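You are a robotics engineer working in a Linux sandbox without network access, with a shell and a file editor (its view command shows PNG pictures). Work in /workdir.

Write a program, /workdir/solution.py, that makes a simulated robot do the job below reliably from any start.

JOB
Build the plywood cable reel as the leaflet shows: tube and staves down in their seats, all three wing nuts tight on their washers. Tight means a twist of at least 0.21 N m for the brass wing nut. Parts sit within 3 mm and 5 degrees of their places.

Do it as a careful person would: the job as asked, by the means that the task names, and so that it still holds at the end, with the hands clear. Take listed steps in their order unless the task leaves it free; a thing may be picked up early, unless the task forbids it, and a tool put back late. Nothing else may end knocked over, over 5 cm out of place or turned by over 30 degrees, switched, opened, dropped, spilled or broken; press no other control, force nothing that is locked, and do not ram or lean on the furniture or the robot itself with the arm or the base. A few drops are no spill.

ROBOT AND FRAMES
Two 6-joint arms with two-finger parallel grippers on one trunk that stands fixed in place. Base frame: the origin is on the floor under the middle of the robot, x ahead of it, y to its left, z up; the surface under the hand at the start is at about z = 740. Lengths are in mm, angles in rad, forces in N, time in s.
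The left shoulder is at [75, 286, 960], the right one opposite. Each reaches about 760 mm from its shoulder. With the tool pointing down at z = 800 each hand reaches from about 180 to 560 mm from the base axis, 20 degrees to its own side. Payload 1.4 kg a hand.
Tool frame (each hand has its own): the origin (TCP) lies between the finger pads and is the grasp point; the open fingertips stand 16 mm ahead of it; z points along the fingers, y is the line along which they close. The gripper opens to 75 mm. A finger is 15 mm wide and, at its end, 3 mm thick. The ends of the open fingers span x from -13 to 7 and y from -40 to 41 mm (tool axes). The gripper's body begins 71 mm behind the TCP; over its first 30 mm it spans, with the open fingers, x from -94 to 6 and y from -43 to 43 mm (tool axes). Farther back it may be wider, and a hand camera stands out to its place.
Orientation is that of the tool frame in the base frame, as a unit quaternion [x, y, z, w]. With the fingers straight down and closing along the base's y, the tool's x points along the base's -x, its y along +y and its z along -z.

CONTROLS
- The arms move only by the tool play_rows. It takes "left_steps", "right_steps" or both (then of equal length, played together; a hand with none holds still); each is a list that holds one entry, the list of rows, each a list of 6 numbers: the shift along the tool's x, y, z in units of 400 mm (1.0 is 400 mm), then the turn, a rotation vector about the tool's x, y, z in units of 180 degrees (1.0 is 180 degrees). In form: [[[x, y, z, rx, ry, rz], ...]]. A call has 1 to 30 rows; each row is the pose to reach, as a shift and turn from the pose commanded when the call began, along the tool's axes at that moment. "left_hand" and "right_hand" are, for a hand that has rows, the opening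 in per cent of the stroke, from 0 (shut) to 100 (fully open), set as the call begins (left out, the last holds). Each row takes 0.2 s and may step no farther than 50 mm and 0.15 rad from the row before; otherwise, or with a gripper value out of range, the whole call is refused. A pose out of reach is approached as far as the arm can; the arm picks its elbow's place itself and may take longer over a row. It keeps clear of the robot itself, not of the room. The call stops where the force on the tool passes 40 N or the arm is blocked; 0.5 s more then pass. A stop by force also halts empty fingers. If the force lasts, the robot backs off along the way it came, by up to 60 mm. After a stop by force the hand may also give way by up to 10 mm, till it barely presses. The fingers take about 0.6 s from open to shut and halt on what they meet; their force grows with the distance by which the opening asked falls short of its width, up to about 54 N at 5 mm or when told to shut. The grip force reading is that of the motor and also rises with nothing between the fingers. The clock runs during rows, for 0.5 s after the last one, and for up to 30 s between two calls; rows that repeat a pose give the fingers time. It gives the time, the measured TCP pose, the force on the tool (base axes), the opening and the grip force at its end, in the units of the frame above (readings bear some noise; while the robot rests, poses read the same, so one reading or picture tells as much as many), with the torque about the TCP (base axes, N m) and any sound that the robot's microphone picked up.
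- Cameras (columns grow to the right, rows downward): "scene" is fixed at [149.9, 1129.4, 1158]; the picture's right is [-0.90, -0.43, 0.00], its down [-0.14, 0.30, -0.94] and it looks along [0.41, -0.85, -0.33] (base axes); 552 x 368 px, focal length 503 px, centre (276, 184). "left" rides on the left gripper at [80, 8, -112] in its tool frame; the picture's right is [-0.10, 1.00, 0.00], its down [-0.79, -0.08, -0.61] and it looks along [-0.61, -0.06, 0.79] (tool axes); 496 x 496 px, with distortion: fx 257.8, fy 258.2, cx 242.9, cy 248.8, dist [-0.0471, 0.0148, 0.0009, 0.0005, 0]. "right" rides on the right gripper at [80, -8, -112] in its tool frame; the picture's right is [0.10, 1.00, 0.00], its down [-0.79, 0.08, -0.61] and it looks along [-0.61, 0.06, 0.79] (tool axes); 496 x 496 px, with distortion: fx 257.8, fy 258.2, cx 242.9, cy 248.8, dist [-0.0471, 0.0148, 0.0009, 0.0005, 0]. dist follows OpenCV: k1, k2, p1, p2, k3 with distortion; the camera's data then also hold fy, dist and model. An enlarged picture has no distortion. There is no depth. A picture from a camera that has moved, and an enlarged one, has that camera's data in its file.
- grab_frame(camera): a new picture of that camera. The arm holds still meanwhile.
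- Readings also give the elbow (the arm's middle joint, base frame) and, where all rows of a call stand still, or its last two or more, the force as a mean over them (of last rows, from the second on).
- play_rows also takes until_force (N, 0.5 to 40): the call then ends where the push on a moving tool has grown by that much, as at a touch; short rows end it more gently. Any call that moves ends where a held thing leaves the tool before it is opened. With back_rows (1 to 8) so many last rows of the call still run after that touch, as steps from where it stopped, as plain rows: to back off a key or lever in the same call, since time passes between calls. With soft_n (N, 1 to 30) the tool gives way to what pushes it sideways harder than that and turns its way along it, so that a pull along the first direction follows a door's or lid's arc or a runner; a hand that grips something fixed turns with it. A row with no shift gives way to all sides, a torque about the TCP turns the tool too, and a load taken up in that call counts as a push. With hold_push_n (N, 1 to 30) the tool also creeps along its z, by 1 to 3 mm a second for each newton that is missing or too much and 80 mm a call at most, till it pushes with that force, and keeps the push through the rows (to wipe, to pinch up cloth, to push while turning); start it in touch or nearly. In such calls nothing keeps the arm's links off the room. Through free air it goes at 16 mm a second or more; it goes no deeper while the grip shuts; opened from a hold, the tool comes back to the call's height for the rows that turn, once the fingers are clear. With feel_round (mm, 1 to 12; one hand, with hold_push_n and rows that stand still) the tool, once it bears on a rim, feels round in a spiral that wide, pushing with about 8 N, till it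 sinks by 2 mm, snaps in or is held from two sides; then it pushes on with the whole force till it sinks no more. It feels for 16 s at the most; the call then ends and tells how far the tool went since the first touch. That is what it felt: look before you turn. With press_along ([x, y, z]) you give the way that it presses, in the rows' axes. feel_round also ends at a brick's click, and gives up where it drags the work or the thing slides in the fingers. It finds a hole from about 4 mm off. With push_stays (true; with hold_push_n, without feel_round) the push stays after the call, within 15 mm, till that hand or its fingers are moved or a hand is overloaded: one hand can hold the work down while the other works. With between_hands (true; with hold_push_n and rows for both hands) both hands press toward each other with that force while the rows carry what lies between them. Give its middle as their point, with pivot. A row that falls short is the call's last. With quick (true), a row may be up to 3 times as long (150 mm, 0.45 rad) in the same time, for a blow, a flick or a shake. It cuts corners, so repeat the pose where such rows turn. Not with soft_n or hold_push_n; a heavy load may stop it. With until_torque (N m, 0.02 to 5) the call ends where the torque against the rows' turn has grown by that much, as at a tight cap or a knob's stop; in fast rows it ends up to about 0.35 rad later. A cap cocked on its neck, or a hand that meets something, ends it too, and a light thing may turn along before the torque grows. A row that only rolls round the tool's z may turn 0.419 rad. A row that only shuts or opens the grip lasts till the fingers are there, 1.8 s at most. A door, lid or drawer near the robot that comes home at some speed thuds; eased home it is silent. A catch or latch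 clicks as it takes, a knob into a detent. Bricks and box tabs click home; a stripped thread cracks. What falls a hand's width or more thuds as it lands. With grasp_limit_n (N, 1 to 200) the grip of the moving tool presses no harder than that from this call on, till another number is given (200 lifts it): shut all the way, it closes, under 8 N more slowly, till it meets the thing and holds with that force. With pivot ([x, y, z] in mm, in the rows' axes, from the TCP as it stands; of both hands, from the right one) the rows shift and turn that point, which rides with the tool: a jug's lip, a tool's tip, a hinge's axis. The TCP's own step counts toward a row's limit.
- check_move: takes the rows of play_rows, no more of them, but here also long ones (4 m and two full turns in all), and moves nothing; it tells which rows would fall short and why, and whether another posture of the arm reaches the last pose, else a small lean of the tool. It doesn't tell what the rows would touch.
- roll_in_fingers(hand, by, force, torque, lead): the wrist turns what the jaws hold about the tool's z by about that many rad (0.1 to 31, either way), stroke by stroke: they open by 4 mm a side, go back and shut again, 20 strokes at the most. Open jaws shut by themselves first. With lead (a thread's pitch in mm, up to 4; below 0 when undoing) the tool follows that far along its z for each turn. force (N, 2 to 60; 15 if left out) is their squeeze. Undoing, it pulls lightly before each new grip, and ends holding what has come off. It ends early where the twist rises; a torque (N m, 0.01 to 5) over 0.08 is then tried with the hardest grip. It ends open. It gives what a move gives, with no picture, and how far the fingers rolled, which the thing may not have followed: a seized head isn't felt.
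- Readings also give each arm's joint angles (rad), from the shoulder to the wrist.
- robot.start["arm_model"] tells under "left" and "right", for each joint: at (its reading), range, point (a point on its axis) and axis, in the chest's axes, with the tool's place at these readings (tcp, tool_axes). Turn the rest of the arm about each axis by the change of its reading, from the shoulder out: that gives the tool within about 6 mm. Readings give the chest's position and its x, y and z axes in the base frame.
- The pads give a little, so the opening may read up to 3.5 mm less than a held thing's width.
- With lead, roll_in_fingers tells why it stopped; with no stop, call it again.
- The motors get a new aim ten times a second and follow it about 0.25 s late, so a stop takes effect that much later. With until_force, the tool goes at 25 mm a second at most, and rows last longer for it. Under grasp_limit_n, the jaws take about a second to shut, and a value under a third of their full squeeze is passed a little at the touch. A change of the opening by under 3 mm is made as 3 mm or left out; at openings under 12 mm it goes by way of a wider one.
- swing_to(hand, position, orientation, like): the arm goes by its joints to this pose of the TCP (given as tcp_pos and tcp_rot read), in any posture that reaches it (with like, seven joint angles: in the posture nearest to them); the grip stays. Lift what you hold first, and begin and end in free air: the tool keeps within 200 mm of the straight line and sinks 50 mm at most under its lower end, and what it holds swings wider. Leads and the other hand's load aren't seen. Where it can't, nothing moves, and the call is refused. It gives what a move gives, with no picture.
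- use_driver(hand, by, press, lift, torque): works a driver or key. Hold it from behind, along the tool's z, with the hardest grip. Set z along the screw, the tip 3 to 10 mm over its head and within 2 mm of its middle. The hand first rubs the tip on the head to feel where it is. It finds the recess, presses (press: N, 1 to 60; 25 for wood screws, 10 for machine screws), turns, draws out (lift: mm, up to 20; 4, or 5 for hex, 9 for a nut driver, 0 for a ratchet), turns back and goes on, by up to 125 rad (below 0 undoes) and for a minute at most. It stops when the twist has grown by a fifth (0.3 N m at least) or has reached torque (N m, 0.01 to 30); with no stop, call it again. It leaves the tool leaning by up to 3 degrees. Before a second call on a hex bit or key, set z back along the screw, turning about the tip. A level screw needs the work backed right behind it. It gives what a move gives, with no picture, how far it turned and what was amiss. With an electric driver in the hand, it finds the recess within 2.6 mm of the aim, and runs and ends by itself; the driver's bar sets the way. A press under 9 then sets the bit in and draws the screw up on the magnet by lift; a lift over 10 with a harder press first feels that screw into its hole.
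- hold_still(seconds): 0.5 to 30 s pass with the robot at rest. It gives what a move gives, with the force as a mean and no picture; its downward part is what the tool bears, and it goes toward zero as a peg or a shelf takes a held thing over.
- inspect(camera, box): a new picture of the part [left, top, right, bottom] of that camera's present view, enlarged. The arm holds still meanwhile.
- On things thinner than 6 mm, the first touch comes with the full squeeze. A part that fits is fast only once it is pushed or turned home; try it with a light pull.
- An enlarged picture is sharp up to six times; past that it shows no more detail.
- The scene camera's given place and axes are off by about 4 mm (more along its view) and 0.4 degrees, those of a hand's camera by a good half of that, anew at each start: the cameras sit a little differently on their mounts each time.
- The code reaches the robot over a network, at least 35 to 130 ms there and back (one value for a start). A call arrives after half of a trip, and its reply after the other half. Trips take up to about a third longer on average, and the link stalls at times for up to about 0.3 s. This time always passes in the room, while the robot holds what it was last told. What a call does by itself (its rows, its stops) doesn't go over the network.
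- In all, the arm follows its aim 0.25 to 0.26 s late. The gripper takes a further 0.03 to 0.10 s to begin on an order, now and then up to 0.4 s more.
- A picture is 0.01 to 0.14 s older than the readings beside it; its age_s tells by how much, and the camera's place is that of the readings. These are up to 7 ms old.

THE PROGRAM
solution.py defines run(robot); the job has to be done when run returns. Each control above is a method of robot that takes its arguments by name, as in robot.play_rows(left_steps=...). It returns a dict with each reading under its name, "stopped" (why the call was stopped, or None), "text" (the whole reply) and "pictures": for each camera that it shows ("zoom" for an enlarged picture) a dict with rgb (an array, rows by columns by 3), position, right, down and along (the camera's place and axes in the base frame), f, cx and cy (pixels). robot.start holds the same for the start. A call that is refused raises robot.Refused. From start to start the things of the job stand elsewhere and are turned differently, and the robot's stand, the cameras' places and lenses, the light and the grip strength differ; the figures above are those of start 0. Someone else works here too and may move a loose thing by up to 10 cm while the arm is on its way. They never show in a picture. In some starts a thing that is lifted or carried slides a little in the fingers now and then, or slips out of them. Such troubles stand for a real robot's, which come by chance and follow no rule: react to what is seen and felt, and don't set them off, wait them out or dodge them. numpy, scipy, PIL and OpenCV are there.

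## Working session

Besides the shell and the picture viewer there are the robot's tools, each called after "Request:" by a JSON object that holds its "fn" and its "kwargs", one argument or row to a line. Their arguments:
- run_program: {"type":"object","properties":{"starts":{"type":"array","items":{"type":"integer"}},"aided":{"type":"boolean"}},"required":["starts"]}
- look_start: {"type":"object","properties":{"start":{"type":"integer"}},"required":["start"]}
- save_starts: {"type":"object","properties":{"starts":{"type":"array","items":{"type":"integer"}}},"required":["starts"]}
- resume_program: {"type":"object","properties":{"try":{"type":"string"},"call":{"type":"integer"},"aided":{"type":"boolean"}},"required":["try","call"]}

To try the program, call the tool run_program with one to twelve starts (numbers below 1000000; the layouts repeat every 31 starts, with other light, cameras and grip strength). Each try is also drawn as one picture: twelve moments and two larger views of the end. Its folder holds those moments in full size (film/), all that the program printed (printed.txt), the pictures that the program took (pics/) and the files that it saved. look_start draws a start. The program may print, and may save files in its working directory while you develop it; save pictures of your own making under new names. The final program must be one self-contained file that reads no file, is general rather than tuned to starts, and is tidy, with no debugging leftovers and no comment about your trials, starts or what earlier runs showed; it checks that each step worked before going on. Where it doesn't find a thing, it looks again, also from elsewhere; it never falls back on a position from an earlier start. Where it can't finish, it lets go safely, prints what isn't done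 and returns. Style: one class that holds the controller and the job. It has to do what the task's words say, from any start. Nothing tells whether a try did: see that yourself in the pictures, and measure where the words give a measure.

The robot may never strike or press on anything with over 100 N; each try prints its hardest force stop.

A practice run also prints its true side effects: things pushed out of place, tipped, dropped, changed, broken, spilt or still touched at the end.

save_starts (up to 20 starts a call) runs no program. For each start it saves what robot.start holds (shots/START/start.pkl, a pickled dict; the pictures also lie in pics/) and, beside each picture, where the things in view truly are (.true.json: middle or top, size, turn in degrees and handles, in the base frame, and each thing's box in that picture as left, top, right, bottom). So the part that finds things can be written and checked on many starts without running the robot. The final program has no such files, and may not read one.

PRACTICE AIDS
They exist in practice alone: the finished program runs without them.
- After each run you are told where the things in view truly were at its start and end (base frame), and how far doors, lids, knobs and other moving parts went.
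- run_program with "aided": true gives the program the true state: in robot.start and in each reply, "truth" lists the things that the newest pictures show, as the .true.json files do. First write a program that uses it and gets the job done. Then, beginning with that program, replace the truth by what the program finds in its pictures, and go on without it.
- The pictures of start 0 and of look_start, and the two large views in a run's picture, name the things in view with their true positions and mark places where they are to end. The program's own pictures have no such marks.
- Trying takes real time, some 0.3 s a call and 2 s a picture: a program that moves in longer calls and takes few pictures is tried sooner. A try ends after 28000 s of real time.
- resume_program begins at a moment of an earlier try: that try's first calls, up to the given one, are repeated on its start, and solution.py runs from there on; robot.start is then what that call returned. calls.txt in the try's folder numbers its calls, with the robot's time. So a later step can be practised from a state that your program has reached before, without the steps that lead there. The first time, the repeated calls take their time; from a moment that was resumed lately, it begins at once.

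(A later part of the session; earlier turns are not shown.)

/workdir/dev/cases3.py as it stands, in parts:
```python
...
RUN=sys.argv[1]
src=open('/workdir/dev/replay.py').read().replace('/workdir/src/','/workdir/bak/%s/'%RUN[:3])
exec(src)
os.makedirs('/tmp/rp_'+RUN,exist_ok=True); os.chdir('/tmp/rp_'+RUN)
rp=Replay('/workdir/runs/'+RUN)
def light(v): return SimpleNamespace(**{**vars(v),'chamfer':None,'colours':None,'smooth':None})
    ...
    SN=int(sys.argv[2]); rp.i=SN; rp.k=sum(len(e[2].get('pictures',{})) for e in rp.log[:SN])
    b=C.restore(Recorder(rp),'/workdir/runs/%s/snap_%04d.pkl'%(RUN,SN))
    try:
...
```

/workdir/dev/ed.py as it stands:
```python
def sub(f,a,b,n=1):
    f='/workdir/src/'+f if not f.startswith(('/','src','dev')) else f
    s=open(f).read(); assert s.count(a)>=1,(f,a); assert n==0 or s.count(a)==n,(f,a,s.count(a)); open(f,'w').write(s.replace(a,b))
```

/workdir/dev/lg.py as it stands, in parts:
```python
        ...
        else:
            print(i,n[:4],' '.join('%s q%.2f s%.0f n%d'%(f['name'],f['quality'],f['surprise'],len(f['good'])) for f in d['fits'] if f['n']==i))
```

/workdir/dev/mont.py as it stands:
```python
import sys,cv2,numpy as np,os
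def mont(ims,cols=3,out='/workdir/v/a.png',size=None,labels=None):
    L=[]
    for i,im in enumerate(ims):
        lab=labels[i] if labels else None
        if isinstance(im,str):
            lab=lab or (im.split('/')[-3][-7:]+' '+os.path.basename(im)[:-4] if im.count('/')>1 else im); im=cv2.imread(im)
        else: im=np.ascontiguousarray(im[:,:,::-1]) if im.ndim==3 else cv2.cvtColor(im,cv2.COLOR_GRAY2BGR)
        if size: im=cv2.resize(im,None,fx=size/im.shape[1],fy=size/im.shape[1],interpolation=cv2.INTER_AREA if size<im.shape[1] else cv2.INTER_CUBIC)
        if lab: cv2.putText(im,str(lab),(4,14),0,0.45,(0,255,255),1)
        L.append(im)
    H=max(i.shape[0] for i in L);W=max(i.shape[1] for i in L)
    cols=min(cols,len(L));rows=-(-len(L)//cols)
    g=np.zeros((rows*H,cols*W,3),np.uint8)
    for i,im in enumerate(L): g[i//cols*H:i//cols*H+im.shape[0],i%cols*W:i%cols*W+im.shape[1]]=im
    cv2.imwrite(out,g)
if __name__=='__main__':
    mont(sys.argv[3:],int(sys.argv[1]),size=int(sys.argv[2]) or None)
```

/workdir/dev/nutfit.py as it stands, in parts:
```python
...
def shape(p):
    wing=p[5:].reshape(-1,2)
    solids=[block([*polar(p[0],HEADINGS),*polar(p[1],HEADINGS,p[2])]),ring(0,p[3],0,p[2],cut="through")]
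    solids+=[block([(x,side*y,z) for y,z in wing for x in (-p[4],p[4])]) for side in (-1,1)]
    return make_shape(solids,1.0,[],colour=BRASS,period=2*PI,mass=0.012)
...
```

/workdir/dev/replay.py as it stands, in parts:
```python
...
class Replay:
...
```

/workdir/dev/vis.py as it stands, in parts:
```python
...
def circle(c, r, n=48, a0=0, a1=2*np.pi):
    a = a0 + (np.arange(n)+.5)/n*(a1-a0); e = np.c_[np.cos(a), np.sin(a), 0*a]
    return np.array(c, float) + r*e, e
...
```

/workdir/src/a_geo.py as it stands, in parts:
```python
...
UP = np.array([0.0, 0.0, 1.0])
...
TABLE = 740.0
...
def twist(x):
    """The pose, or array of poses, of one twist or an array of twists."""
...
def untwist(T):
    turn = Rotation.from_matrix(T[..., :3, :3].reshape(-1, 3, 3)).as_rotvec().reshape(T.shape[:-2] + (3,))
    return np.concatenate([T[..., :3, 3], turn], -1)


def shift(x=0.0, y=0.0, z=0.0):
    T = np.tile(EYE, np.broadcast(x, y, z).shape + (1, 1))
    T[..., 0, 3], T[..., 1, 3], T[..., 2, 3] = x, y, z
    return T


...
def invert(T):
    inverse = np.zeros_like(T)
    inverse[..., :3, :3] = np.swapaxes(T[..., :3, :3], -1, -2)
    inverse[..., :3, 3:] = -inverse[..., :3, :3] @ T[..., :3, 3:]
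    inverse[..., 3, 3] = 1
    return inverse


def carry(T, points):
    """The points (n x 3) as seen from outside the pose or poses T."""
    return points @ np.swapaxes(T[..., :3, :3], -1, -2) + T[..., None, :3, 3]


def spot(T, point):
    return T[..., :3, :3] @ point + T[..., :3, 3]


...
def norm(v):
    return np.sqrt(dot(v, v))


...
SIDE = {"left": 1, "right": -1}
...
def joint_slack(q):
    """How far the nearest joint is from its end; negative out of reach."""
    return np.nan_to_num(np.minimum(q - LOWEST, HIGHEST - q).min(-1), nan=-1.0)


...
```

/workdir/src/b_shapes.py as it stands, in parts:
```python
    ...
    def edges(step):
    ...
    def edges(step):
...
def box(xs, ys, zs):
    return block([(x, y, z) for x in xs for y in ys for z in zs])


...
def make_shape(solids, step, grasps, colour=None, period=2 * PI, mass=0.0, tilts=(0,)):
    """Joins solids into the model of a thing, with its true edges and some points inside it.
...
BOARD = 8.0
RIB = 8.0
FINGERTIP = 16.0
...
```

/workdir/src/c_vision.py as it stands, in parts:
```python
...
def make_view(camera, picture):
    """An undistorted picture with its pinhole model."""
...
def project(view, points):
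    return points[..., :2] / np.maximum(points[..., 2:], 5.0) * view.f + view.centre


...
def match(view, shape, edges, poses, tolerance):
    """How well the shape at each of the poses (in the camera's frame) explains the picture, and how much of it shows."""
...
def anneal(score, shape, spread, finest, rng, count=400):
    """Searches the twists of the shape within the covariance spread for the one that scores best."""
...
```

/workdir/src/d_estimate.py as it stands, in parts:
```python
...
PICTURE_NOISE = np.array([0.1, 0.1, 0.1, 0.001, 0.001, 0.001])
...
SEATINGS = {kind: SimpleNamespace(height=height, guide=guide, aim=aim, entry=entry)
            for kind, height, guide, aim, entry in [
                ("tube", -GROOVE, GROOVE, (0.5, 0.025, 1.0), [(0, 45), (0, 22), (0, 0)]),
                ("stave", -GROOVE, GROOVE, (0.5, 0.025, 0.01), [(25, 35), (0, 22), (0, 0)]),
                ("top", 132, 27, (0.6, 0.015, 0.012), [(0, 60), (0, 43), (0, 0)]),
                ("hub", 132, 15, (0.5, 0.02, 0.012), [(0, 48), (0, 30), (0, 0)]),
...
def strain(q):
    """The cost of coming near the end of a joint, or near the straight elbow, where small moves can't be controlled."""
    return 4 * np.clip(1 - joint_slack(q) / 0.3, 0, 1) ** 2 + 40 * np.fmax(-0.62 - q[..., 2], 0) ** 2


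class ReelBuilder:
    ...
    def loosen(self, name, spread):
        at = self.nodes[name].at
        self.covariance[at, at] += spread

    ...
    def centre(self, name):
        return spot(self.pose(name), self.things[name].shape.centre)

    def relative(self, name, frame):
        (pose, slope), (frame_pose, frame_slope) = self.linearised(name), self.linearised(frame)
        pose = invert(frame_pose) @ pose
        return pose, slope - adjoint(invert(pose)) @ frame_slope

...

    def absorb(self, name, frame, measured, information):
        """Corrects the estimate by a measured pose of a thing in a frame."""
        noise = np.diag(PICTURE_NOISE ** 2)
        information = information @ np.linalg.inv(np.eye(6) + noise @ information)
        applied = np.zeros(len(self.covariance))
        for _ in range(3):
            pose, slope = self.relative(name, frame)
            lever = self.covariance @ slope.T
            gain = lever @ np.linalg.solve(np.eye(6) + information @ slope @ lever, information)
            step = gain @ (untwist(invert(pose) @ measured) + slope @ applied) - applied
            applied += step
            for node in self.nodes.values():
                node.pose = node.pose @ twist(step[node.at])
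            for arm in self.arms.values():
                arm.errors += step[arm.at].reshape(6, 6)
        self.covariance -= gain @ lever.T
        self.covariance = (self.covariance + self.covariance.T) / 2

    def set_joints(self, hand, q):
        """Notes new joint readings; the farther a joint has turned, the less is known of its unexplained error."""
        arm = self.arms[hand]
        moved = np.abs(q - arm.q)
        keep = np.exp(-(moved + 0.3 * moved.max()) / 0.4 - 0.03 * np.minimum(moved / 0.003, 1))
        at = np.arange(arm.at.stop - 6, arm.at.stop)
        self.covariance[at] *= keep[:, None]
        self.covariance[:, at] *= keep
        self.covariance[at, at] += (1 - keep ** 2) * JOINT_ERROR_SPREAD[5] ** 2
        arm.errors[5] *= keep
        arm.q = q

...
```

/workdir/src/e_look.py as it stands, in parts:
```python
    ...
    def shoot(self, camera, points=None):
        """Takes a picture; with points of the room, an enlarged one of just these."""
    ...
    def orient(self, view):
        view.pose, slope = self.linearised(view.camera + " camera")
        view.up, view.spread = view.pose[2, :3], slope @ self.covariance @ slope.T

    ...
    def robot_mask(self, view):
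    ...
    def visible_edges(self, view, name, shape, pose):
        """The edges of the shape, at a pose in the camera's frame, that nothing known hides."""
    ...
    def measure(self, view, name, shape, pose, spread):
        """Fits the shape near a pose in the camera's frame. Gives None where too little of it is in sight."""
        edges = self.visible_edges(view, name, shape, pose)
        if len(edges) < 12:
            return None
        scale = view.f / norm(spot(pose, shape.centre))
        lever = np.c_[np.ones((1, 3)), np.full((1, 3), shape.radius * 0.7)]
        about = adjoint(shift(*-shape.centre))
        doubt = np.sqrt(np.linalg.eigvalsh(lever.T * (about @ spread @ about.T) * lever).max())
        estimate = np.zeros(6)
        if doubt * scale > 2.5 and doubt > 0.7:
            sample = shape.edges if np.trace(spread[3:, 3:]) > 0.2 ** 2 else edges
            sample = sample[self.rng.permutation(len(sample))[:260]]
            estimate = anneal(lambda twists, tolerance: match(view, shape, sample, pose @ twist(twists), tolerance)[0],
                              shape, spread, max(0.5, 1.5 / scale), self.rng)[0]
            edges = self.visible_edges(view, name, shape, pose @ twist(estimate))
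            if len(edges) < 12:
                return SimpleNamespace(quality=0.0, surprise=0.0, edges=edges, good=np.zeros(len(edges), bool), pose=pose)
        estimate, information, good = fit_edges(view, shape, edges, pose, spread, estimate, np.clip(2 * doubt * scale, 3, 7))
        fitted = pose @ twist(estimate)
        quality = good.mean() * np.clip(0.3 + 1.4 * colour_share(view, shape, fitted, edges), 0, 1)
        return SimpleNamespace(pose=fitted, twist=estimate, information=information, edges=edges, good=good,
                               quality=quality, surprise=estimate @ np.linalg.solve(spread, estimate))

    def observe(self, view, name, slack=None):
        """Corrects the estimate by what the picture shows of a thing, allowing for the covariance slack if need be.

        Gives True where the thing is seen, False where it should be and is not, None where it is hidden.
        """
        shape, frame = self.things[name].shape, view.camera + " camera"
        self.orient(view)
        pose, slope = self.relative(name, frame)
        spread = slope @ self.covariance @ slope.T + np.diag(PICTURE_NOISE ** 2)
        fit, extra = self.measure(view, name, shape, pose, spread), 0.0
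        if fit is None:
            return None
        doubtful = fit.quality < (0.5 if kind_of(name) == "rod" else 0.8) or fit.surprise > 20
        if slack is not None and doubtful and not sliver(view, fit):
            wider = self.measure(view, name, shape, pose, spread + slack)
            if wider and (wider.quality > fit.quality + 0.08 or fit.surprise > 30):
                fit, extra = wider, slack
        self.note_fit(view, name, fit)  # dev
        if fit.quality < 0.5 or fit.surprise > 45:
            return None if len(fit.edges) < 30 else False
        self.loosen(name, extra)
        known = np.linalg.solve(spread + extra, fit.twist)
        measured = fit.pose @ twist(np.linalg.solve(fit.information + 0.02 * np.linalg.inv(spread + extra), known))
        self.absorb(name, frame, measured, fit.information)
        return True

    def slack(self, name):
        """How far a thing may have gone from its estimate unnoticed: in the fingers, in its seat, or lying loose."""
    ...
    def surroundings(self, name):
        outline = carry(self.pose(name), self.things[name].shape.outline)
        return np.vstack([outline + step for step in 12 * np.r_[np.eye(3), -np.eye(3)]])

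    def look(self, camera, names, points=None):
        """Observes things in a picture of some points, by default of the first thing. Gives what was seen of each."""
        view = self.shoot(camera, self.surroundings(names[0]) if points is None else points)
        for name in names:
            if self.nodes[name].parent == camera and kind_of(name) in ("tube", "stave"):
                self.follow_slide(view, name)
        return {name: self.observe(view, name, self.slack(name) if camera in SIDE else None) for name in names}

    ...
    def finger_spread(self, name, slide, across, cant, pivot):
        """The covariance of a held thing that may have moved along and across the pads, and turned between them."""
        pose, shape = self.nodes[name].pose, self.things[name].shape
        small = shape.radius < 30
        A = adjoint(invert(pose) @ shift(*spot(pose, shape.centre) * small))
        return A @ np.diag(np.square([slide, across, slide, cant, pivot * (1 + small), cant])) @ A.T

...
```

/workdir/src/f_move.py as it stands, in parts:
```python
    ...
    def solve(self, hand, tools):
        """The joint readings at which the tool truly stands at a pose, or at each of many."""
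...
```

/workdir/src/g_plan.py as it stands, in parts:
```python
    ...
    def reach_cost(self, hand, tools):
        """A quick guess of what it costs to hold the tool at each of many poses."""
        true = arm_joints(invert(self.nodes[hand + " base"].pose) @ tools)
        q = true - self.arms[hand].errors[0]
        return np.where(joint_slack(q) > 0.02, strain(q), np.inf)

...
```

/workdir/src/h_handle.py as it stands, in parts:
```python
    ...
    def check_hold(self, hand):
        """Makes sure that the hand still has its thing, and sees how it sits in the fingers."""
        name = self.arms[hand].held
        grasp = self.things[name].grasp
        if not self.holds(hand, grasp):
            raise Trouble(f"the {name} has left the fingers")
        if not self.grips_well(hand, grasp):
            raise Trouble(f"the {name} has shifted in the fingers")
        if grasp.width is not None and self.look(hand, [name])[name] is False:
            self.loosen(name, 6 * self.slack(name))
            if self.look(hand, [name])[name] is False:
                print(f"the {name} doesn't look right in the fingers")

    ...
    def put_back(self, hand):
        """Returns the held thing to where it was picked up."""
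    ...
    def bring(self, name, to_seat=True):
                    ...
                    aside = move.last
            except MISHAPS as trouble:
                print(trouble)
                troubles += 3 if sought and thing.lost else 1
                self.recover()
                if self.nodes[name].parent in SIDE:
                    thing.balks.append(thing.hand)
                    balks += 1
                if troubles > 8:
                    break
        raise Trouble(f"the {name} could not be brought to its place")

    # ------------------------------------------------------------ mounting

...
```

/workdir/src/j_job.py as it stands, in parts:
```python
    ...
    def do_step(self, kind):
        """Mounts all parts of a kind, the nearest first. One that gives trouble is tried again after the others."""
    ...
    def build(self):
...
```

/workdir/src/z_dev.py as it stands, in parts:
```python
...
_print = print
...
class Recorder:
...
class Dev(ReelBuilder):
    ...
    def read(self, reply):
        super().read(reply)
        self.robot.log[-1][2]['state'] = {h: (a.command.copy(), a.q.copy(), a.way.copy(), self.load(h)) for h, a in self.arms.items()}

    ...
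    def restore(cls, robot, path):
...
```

View /workdir/v/a.png

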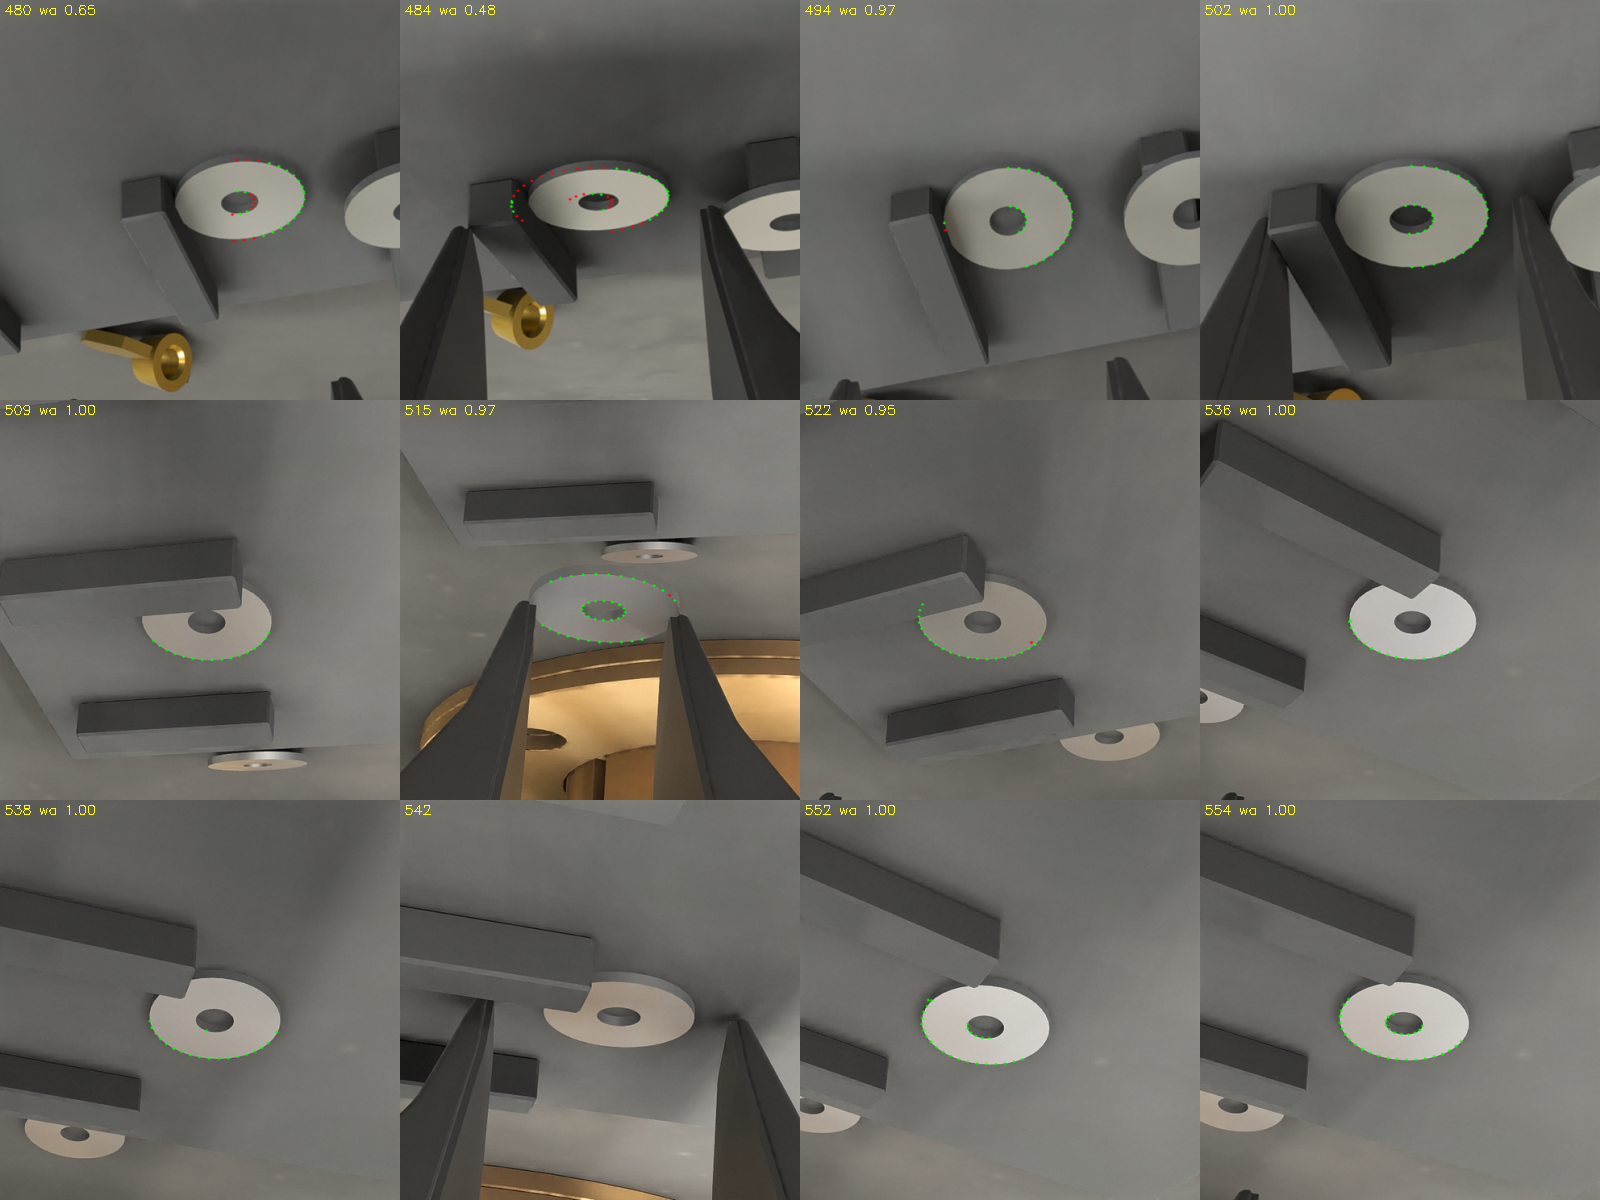

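```bash
cd /workdir; for s in 100 104 75 77 80 90; do echo "== $s"; grep -v "twist\|stroke\|plan \|END\|pressed\|started" runs/044_start$s/steps.txt | grep -v "lowered \([3-9]\|1[0-9]\)\." | sed 's/ seated True.*\] / ok /' | cut -c1-110 | awk '{printf "%s | ", $0}' | cut -c1-2600; echo; done
```

```text
== 100
[21 16s] survey  | [28 39s] nut 2 regrasp [ 2.38  1.3  17.17] | [49 76s] stationed [435. 236. 747.] | [75 108s] tube ok 0.29 | [114 160s] stave 1 ok -0.51 | [140 189s] stave 0 ok -0.17 | [182 254s] stave 2 ok -0.59 | [202 284s] top ok 0.35 | [236 322s] hub ok -0.24 | [254 344s] washer 1 touched 1.07 | [254 344s] washer 1 lowered 0.26 | [264 350s] washer 1 touched 0.8 | [264 350s] washer 1 lowered 0.23 | [273 354s] washer 1 touched 0.39 | [273 354s] washer 1 lowered 0.26 | [288 364s] washer 1 touched 1.03 | [288 364s] washer 1 lowered 0.78 | [294 367s] washer 1 touched 1.74 | [294 367s] washer 1 lowered 1.56 | !! the washer 1 doesn't go in | [295 369s] RECOVER | [309 382s] washer 1 touched 1.22 | [309 382s] washer 1 lowered 0.92 | [315 385s] washer 1 touched 0.64 | [315 385s] washer 1 lowered 0.86 | [324 390s] washer 1 touched 0.71 | [324 390s] washer 1 lowered 0.41 | [336 400s] washer 1 ok 0.01 | [363 430s] washer 2 ok -0.12 | [386 458s] washer 0 ok -0.02 | [663 953s] find nut 1 0.87 [ 355. -237.  747.] 113 | [698 1016s] nut 1 lowered 1.97 | [782 1156s] RECOVER | [783 1159s] RECOVER | !! the reel is built and its nuts are tight | 

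== 104
[21 17s] survey  | [32 52s] stationed [436. 285. 747.] | [59 87s] tube ok -0.38 | !! the stave 1 has slid in the fingers | [103 159s] stave 1 ok -0.9 | [141 217s] stave 0 ok -0.56 | !! the stave 2 has slid in the fingers | [176 277s] stave 2 ok -1.03 | [206 317s] top ok -0.06 | [235 350s] hub ok -0.61 | [261 381s] washer 0 ok -0.2 | [267 391s] washer 1 regrasp [-2.33 -0.78 14.52] | [288 413s] washer 1 ok -0.02 | [313 443s] washer 2 ok -0.27 | !! the nut 1 doesn't look right in the fingers | !! the nut 0 doesn't look right in the fingers | [584 908s] find nut 2 0.88 [ 478. -141.  747.] 113 | [710 1129s] RECOVER | [711 1132s] RECOVER | !! the reel is built and its nuts are tight | 

== 75
[21 17s] survey nut 2:0.64 | [32 52s] stationed [447. 213. 747.] | [55 82s] tube ok -0.43 | [79 111s] stave 2 ok -1.19 | [120 167s] stave 0 ok -0.88 | [156 227s] stave 1 touched 1.55 | [156 227s] stave 1 lowered 1.62 | [165 232s] stave 1 touched 2.14 | [165 232s] stave 1 lowered 2.2 | [176 238s] stave 1 touched 1.5 | [176 238s] stave 1 lowered 1.57 | [185 243s] stave 1 touched 1.03 | [185 243s] stave 1 lowered 1.85 | [202 257s] stave 1 ok -0.71 | [232 298s] top ok -0.1 | [261 330s] hub ok -0.75 | [286 361s] washer 2 ok 0.05 | [311 391s] washer 0 ok -0.31 | [332 418s] washer 1 ok -0.08 | [355 471s] find nut 1 0.86 [ 267. -183.  746.] 112 | [483 714s] find nut 0 0.84 [480. -88. 748.] 98 | [658 1032s] nut 2 lowered 2.57 | [739 1173s] RECOVER | [740 1176s] RECOVER | !! the reel is built and its nuts are tight | 

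== 77
[21 18s] survey  | [32 52s] stationed [441. 192. 747.] | [51 81s] tube ok 1.17 | [89 136s] stave 2 touched 0.93 | [89 136s] stave 2 lowered 0.93 | [98 146s] stave 2 ok -0.95 | [137 206s] stave 0 touched 0.87 | [137 206s] stave 0 lowered 1.0 | [146 215s] stave 0 ok -0.67 | [181 266s] stave 1 touched 1.19 | [181 266s] stave 1 lowered 0.68 | [190 272s] stave 1 touched 0.54 | [190 272s] stave 1 lowered 0.46 | [205 283s] stave 1 touched 0.08 | [205 283s] stave 1 lowered 0.45 | [211 287s] stave 1 touched 0.48 | [211 287s] stave 1 lowered 0.43 | [221 293s] stave 1 touched 0.16 | [221 293s] stave 1 lowered 0.5 | !! the stave 1 doesn't go in | [222 295s] RECOVER | [242 314s] stave 1 ok -1.16 | [262 348s] top ok -0.23 | [291 383s] hub ok -0.04 | [317 415s] washer 1 ok -0.08 | [343 448s] washer 2 ok 0.58 | [368 480s] washer 0 ok 0.04 | !!    TEXT 373 right hand out of reach, approached as far as the arm can: row 2 (row 2: the arm would meet the | !!    STOP 395 stopped in row 6 (right hand): the held thing left the tool; the commanded pose is now the meas | !! the move was cut short: stopped in row 6 (right hand): the held thing left the tool; the commanded pose is  | [396 540s] RECOVER | [402 546s] find nut 2 0.8 [ 285. -247.  747.] 113 | [578 849s] find nut 1 0.83 [ 292. -238.  748.] 113 | [584 863s] nut 1 regrasp [ 2.5  -0.44 14.8 ] | [846 1311s] RECOVER | [847 1314s] RECOVER | !! the reel is built and its nuts are tight | 

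== 80
[21 18s] survey nut 2:0.67 | [21 18s] stationed [406. 237. 747.] | [50 86s] tube ok -0.29 | [73 115s] stave 2 ok -0.74 | [118 186s] stave 1 ok -0.78 | !! the stave 0 doesn't look right in the fingers | [174 267s] stave 0 ok -0.85 | [207 309s] top ok 0.52 | [235 343s] hub ok -0.76 | [259 375s] washer 0 ok -0.0 | [285 406s] washer 1 ok -0.16 | [310 438s] washer 2 ok 0.26 | [703 1122s] RECOVER | [704 1125s] RECOVER | !! the reel is built and its nuts are tight | 

== 90
[21 18s] survey  | [32 55s] stationed [428. 218. 747.] | [67 113s] tube ok -0.85 | [108 171s] stave 0 ok -0.98 | [159 249s] stave 2 ok -0.78 | [215 343s] stave 1 ok -0.25 | [243 385s] top ok 0.75 | !! the hub is not where it was | [246 396s] RECOVER | [250 402s] find hub 0.85 [652.  -7. 743.] 1 | [281 442s] hub ok -0.66 | [306 475s] washer 1 ok 0.01 | [329 504s] washer 0 ok 0.29 | [353 534s] washer 2 ok 0.01 | [375 582s] find nut 0 0.8 [ 400. -219.  747.] 113 | [516 844s] find nut 1 0.81 [ 503. -208.  748.] 113 | [658 1109s] find nut 2 0.8 [ 503. -201.  747.] 113 | [783 1330s] RECOVER | [784 1334s] RECOVER | !! the reel is built and its nuts are tight | 
```

```bash
cd /workdir; cat dev/ed.py; cat > /tmp/e1.py <<'E'
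exec(open('/workdir/dev/ed.py').read())
sub('d_estimate.py','''    def absorb(self, name, frame, measured, information):
        """Corrects the estimate by a measured pose of a thing in a frame."""
        noise = np.diag(PICTURE_NOISE ** 2)
        information = information @ np.linalg.inv(np.eye(6) + noise @ information)
        applied = np.zeros(len(self.covariance))
        for _ in range(3):
            pose, slope = self.relative(name, frame)
            lever = self.covariance @ slope.T
            gain = lever @ np.linalg.solve(np.eye(6) + information @ slope @ lever, information)
            step = gain @ (untwist(invert(pose) @ measured) + slope @ applied) - applied
            applied += step
            for node in self.nodes.values():
                node.pose = node.pose @ twist(step[node.at])
            for arm in self.arms.values():
                arm.errors += step[arm.at].reshape(6, 6)
        self.covariance -= gain @ lever.T
''','''    def absorb(self, name, frame, fitted, information):
        """Corrects the estimate by a pose of a thing in a frame, in which a picture is already weighed against that estimate."""
        noise, applied = np.diag(PICTURE_NOISE ** 2), np.zeros(len(self.covariance))
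        for _ in range(3):
            pose, slope = self.relative(name, frame)
            lever = self.covariance @ slope.T
            step = lever @ np.linalg.solve(slope @ lever + noise, untwist(invert(pose) @ fitted) + slope @ applied) - applied
            applied += step
            for node in self.nodes.values():
                node.pose = node.pose @ twist(step[node.at])
            for arm in self.arms.values():
                arm.errors += step[arm.at].reshape(6, 6)
        self.covariance -= lever @ np.linalg.solve(np.eye(6) + information @ (slope @ lever + noise), information) @ lever.T
''')
sub('e_look.py','''        known = np.linalg.solve(spread + extra, fit.twist)
        measured = fit.pose @ twist(np.linalg.solve(fit.information + 0.02 * np.linalg.inv(spread + extra), known))
        self.absorb(name, frame, measured, fit.information)
''','''        self.absorb(name, frame, fit.pose, fit.information)
''')
sub('e_look.py','SimpleNamespace(pose=fitted, twist=estimate, information=information, edges=edges, good=good,\n                               quality=quality, surprise','SimpleNamespace(pose=fitted, information=information, edges=edges, good=good, quality=quality,\n                               surprise')
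sub('g_plan.py','''        return np.where(joint_slack(q) > 0.02, strain(q), np.inf)''','''        return np.where((joint_slack(q) > 0.02) & (spot(tools, FINGERTIP * UP)[..., 2] > TABLE - 2), strain(q), np.inf)''')
E
python3 /tmp/e1.py; grep -n "\.twist" src/*.py
cat > /tmp/cmp_abs.py <<'E'
# replays with the frozen code and compares the new update with the old one at each observation
import sys,copy,re
RUN,SN,END=sys.argv[1],int(sys.argv[2]),int(sys.argv[3])
new=open('/workdir/src/d_estimate.py').read(); new=new[new.index('    def absorb'):new.index('    def set_joints')]
exec(open('/workdir/dev/replay.py').read().replace('/workdir/src/','/workdir/bak/044/'))
exec('class N:\n'+new)
os.makedirs('/tmp/rp_'+RUN,exist_ok=True); os.chdir('/tmp/rp_'+RUN)
rp=Replay('/workdir/runs/'+RUN); D=[]
class C(Dev):
    def dump(self): pass
    def snapshot(self): pass
    def note_fit(self,view,name,fit): self.lastfit=fit
    def absorb(self,name,frame,measured,info):
        st=copy.deepcopy((self.nodes,self.covariance,{h:a.errors for h,a in self.arms.items()}))
        N.absorb(self,name,frame,self.lastfit.pose,info); a=self.relative(name,frame)[0],self.pose(name),self.covariance
        self.nodes,self.covariance=st[:2]
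        for h in SIDE: self.arms[h].errors=st[2][h]
        super().absorb(name,frame,measured,info)
        o=self.things[name].shape.outline
        d=[norm(carry(a[0],o)-carry(self.relative(name,frame)[0],o)).max(),norm(carry(a[1],o)-carry(self.pose(name),o)).max(),np.abs(np.diag(a[2])/np.diag(self.covariance)-1).max()]
        D.append(d)
        if d[0]>0.5: _print(self.robot.n,name,frame,np.round(d,2),'q%.2f s%.0f n%d'%(self.lastfit.quality,self.lastfit.surprise,len(self.lastfit.edges)))
        if self.robot.n>END: raise KeyboardInterrupt
try:
    if SN:
        rp.i=SN; rp.k=sum(len(e[2].get('pictures',{})) for e in rp.log[:SN])
        b=C.restore(Recorder(rp),'/workdir/runs/%s/snap_%04d.pkl'%(RUN,SN))
        for kind in SEATINGS: b.do_step(kind)
    else: C(Recorder(rp)).build()
except BaseException as e: _print('end',repr(e)[:80])
_print(len(D),np.percentile(D,[50,90,99,100],axis=0).round(3))
E
(timeout 500 python3 /tmp/cmp_abs.py 044_start100 0 420 > /tmp/c1.txt 2>&1 &); timeout 300 python3 dev/cases3.py 044_start79 69 73 76 77 79 2>&1 | tail -3; ls /tmp/rp_044_start79
```

```text
def sub(f,a,b,n=1):
    f='/workdir/src/'+f if not f.startswith(('/','src','dev')) else f
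    s=open(f).read(); assert s.count(a)>=1,(f,a); assert n==0 or s.count(a)==n,(f,a,s.count(a)); open(f,'w').write(s.replace(a,b))
no free way for the left arm
no way to move the stave 2
the stave 2 could not be brought to its place
case_0073.pkl
case_0076.pkl
case_0077.pkl
case_0079.pkl
snap_0073.pkl
snap_0076.pkl
snap_0077.pkl
snap_0079.pkl
snap_0080.pkl
steps.txt
```

```bash
cd /workdir; cat > /tmp/b79.py <<'E'
exec(open('/workdir/dev/replay.py').read())
class R: n=0; t=0
print=_print
def load(run,n):
    b=Dev.restore(R(),'/tmp/rp_%s/snap_%04d.pkl'%(run,n)); v=pickle.load(open('/tmp/rp_%s/case_%04d.pkl'%(run,n),'rb'))['views'][0]
    v.smooth=cv2.GaussianBlur(v.rgb.astype(np.float32),(0,0),0.7); return b,v
ims=[];labs=[]
b0,_=load('044_start79',76); P0=b0.nodes['stave 2'].pose; g=b0.things['stave 2'].grasp
print('prior',untwist(P0@g.pose)*[1,1,1,57,57,57])
for n in (76,79):
    b,v=load('044_start79',n); b.nodes['stave 2'].pose=P0
    pose=invert(b.nodes['left camera'].pose)@P0
    for sp in [(3,1.5,.05,.12),(8,1.5,.06,.3),(8,2,.15,.3)]:
        fit=b.measure(v,'stave 2',b.shapes['stave'],pose,b.finger_spread('stave 2',*sp))
        print(n,sp,round(fit.quality,2),round(fit.surprise),len(fit.edges),untwist(b.nodes['left camera'].pose@fit.pose@g.pose)*[1,1,1,57,57,57])
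        im=v.rgb.copy()
        for u,gd in zip(project(v,carry(fit.pose,fit.edges[:,0])),fit.good): cv2.circle(im,(int(u[0]*4),int(u[1]*4)),6,(0,255,0) if gd else (255,0,0),-1,cv2.LINE_AA,2)
        im[v.hidden]=im[v.hidden]//2+[0,0,100]
        ims.append(im);labs.append('%d %.2f'%(n,fit.quality))
mont(ims,3,size=480,labels=labs)
E
python3 /tmp/b79.py; cat /tmp/c1.txt
```

```text
prior [ 3.53 -0.45  0.07  0.17  0.54  0.19]
76 (3, 1.5, 0.05, 0.12) 0.46 4 46 [ 1.5   0.31 -4.03 -0.07  7.07  2.77]
76 (8, 1.5, 0.06, 0.3) 0.56 7 25 [15.21  0.59 -1.75  4.01 25.47  4.09]
76 (8, 2, 0.15, 0.3) 0.09 19 23 [16.32 -4.   20.88 17.55  5.8  -0.19]
79 (3, 1.5, 0.05, 0.12) 0.98 4 51 [ 7.17  0.27  0.84  3.86 -4.34  3.48]
79 (8, 1.5, 0.06, 0.3) 0.4 8 40 [12.   -1.16 13.91  0.19 28.19  3.83]
79 (8, 2, 0.15, 0.3) 0.19 1 26 [ 3.06 -0.54 -0.56  4.26  9.21 -0.21]
```

View /workdir/v/a.png

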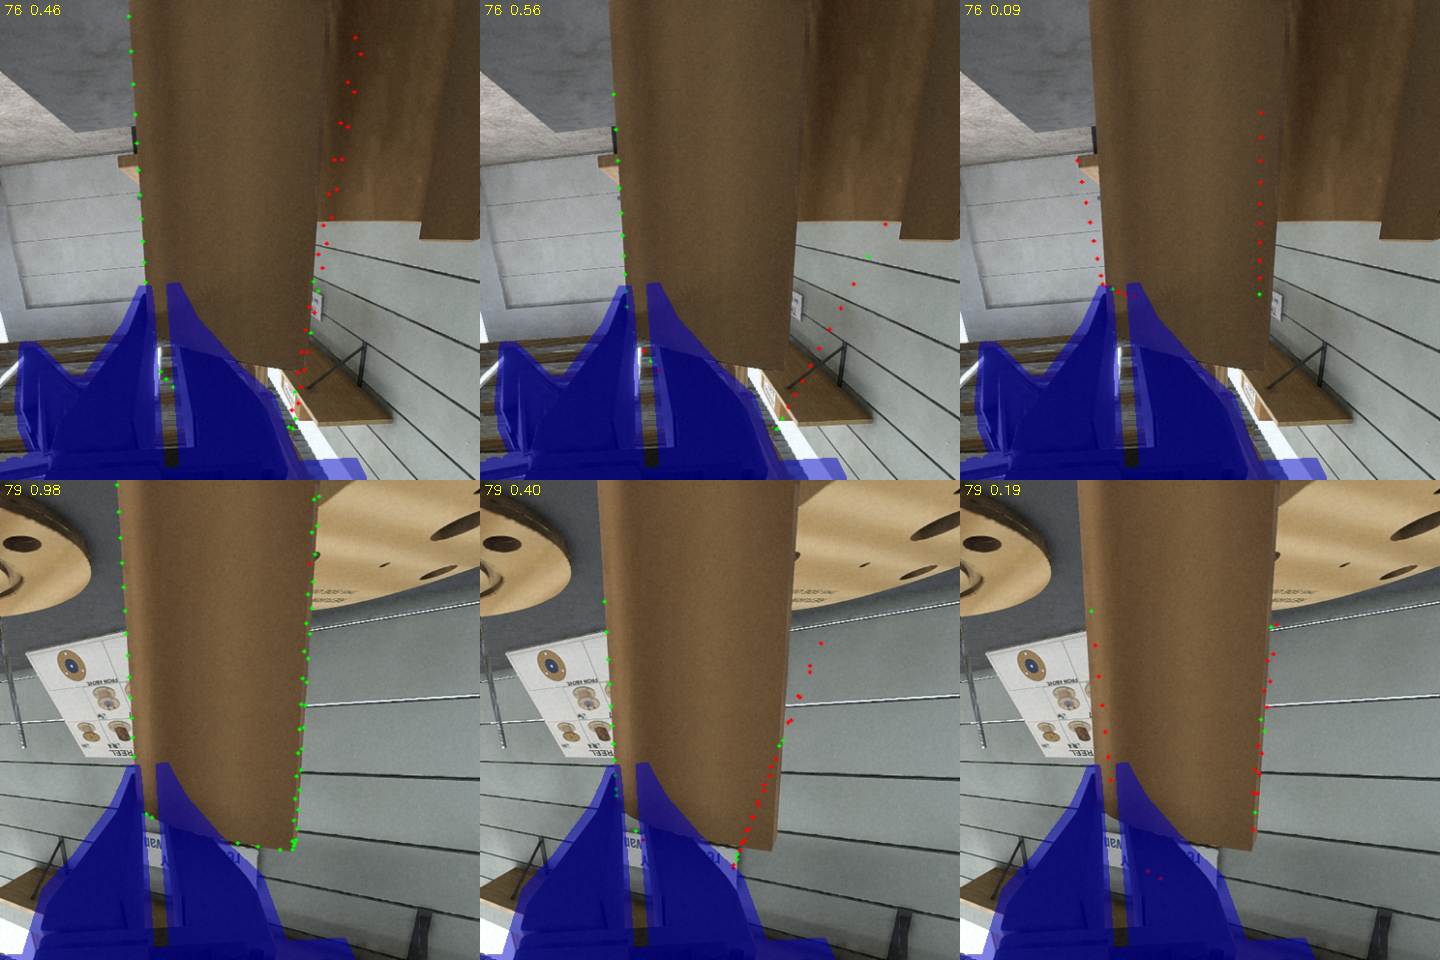

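```bash
cd /workdir; cat > /tmp/e2.py <<'E'
exec(open('/workdir/dev/ed.py').read())
sub('e_look.py','''            estimate = anneal(lambda twists, tolerance: match(view, shape, sample, pose @ twist(twists), tolerance)[0],
                              shape, spread, max(0.5, 1.5 / scale), self.rng)[0]
''','''            in_sight = match(view, shape, sample, pose[None], 1.0)[1][0] + 1e-9

            def score(twists, tolerance):
                value, share = match(view, shape, sample, pose @ twist(twists), tolerance)
                return value * np.minimum(1, 1.1 * share / in_sight)

            estimate = anneal(score, shape, spread, max(0.5, 1.5 / scale), self.rng)[0]
''')
E
python3 /tmp/e2.py; python3 /tmp/b79.py; cat /tmp/c1.txt
cat > /tmp/h1.py <<'E'
import pickle,glob,numpy as np,sys
for r in sorted(glob.glob('/workdir/runs/0[34][2-8]_*/log.pkl')):
    try: d=pickle.load(open(r,'rb'))
    except Exception as e: continue
    F=d['fits']; o=[]
    for i,f in enumerate(F):
        h=f['camera']
        if h in('left','right') and f['load'][h][0]>0 and (f['quality']<0.5 or f['surprise']>45) and len(f['good'])>=30:
            m={'stave':.1,'tube':.06,'top':.45,'hub':.1,'washer':.006,'nut':.012}.get(f['name'].split()[0])
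            if m!=f['load'][h][0]: continue
            nx=[g for g in F[i+1:i+12] if g['name']==f['name']][:3]
            o.append('%d %s %.2f>%s'%(f['n'],f['name'],f['quality'],','.join('%d:%.2f'%(g['n']-f['n'],g['quality']) for g in nx)))
    if o: print(r.split('/')[-2],' | '.join(o))
E
python3 /tmp/h1.py | cut -c1-420
```

```text
prior [ 3.53 -0.45  0.07  0.17  0.54  0.19]
76 (3, 1.5, 0.05, 0.12) 0.45 5 47 [-0.45  0.13 -4.85  0.77  1.49  2.73]
76 (8, 1.5, 0.06, 0.3) 0.43 1 47 [ 6.09  0.49 -2.25 -0.37  3.05  2.47]
76 (8, 2, 0.15, 0.3) 0.65 7 31 [ 7.68  2.13 -6.31 13.98 12.92  6.08]
79 (3, 1.5, 0.05, 0.12) 0.98 4 51 [ 7.2   0.28  0.8   3.83 -4.35  3.46]
79 (8, 1.5, 0.06, 0.3) 0.98 2 51 [ 7.28  0.3   0.81  3.8  -4.31  3.44]
79 (8, 2, 0.15, 0.3) 0.98 1 52 [ 7.18  0.3   0.89  3.86 -4.27  3.45]
032_start56 332 nut 2 0.46>1:0.48,8:0.93,11:0.91 | 333 nut 2 0.48>7:0.93,10:0.91,13:0.91
034_start14 507 nut 1 0.47>1:0.41,8:0.97,12:0.96 | 508 nut 1 0.41>7:0.97,11:0.96,14:0.93
036_start8 449 washer 0 0.14>1:0.11,2:0.97,6:0.95 | 450 washer 0 0.11>1:0.97,5:0.95,13:1.00
037_start62 537 nut 0 0.42>3:0.30,6:0.46,7:0.49 | 540 nut 0 0.30>3:0.46,4:0.49,5:0.46 | 543 nut 0 0.46>1:0.49,2:0.46,6:0.77 | 544 nut 0 0.49>1:0.46,5:0.77 | 545 nut 0 0.46>4:0.77
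037_start66 353 nut 0 0.46>1:0.48,8:0.94,11:0.97 | 354 nut 0 0.48>7:0.94,10:0.97,13:0.95 | 484 nut 1 0.49>1:0.49,8:0.96,12:0.96 | 485 nut 1 0.49>7:0.96,11:0.96,14:0.97
038_start70 635 nut 1 0.42>1:0.41,8:0.96,13:0.92 | 636 nut 1 0.41>7:0.96,12:0.92,15:0.96
038_start93 204 top 0.25>6:0.91,4:0.93,7:0.83 | 432 nut 2 0.43>1:0.43,7:0.84,10:0.90 | 433 nut 2 0.43>6:0.84,9:0.90,12:0.95
044_start104 324 nut 1 0.44>1:0.42,8:0.94,13:0.91 | 325 nut 1 0.42>7:0.94,12:0.91,15:0.97 | 449 nut 0 0.50>1:0.49,8:0.98,12:0.88 | 450 nut 0 0.49>7:0.98,11:0.88,14:0.89
044_start77 417 nut 2 0.48>1:0.52,8:0.91,15:0.92
044_start79 76 stave 2 0.38>1:0.43,3:0.65 | 77 stave 2 0.43>2:0.65
044_start80 125 stave 0 0.30>1:0.48,3:0.86,9:0.84 | 126 stave 0 0.48>2:0.86,8:0.84,11:0.98
```

```bash
cd /workdir; cat > /tmp/e3.py <<'E'
exec(open('/workdir/dev/ed.py').read())
sub('h_handle.py','''            self.loosen(name, 6 * self.slack(name))
            if self.look(hand, [name])[name] is False:
''','''            slack = self.slack(name) + self.finger_spread(name, 8, 0.5, 0.03, 0.3)
            if self.observe(self.shoot(hand, self.surroundings(name)), name, slack) is False:
''')
sub('h_handle.py','''                if troubles > 8:
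                    break
        raise''','''                if troubles > 8:
                    break
        if self.nodes[name].parent in SIDE:
            self.put_back(thing.hand)
        raise''')
E
python3 /tmp/e3.py; cat /tmp/c1.txt
cat > dev/lv.py <<'E'
# views rebuilt from a run's log: b,v=logview(run,n)
exec(open('/workdir/dev/replay.py').read())
class R: n=0; t=0
print=_print
_L={}
def logview(run,n,b=None):
    run='/workdir/runs/'+run
    if run not in _L:
        d=pickle.load(open(run+'/log.pkl','rb'))
        f=[x for x in sorted(glob.glob(run+'/pics/*.png'),key=lambda f:int(f.split('/')[-1].split('_')[0])) if '/000_' not in x]
        shots=[i for i,(nm,k,r) in enumerate(d['log'],1) for _ in r.get('pictures',{})]
        _L[run]=d,dict(zip(shots,f[len(f)-len(shots):]))
    d,pics=_L[run]
    if b is None:
        b=Dev.restore(R(),[s for s in sorted(glob.glob(run+'/snap_*.pkl')) if int(s[-8:-4])<n][-1]); b.say=lambda *a:0
    nm,k,r=d['log'][n-1]; pic=dict(list(r['pictures'].values())[0]); pic['rgb']=cv2.imread(pics[n])[:,:,::-1].copy()
    e=[e[2] for e in d['log'][:n] if 'state' in e[2]][-1]
    for h,a in b.arms.items():
        b.set_joints(h,e['state'][h][1]); a.way=e['state'][h][2]; a.opening=e[h+'_opening']
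    v=make_view(k['camera'],pic); v.joints={h:(a.q,a.way.copy()) for h,a in b.arms.items()}; b.orient(v); v.hidden=b.robot_mask(v); v.white=b.whites[v.camera]; v.n=v.shot=n
    return b,v
def draw(v,pose,edges,good=None,im=None):
    im=v.rgb.copy() if im is None else im
    for i,u in enumerate(project(v,carry(pose,edges[:,0]))): cv2.circle(im,(int(u[0]*4),int(u[1]*4)),5,(0,255,0) if good is None or good[i] else (255,0,0),-1,cv2.LINE_AA,2)
    return im
def first_looks(run,kind):
    d=pickle.load(open('/workdir/runs/'+run+'/log.pkl','rb')); o={}
    for f in d['fits']:
        if f['n']>21 and f['name'].startswith(kind): o.setdefault(f['name'],f['n'])
    return o
E
cat > /tmp/rb.py <<'E'
exec(open('/workdir/dev/lv.py').read())
def true_board(x0=16,x1=54,w=3): return make_shape([box((-65,65),(-65,65),(0,BOARD))]+[box((x0,x1),(y-w,y+w),(BOARD-1,BOARD+RIB)) for y in(-44,0,44)],2.5,[])
S=true_board(); ims=[];labs=[]
for run in ['044_start100','044_start104','044_start75','044_start90']:
    for name,n in first_looks(run,'washer').items():
        b,v=logview(run,n); b.observe(v,name,b.slack(name)); b.orient(v)
        pose=invert(v.pose)@b.pose('board'); pose=pose@shift(*(spot(invert(b.pose('board')),b.centre(name))-[35,44*round(spot(invert(b.pose('board')),b.centre(name))[1]/44),17]))
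        b.things['board'].lost=b.things['ribs'].lost=True
        ims.append(draw(v,pose,b.visible_edges(v,'board',S,pose))); labs.append('%s %d'%(run[9:],n))
mont(ims,4,size=400,labels=labs)
E
python3 /tmp/rb.py
```

```text
the washer 1 doesn't go in
end KeyboardInterrupt()
550 [[0.   0.   0.  ]
 [0.02 0.01 0.  ]
 [0.05 0.04 0.  ]
 [0.07 0.06 0.  ]]
```

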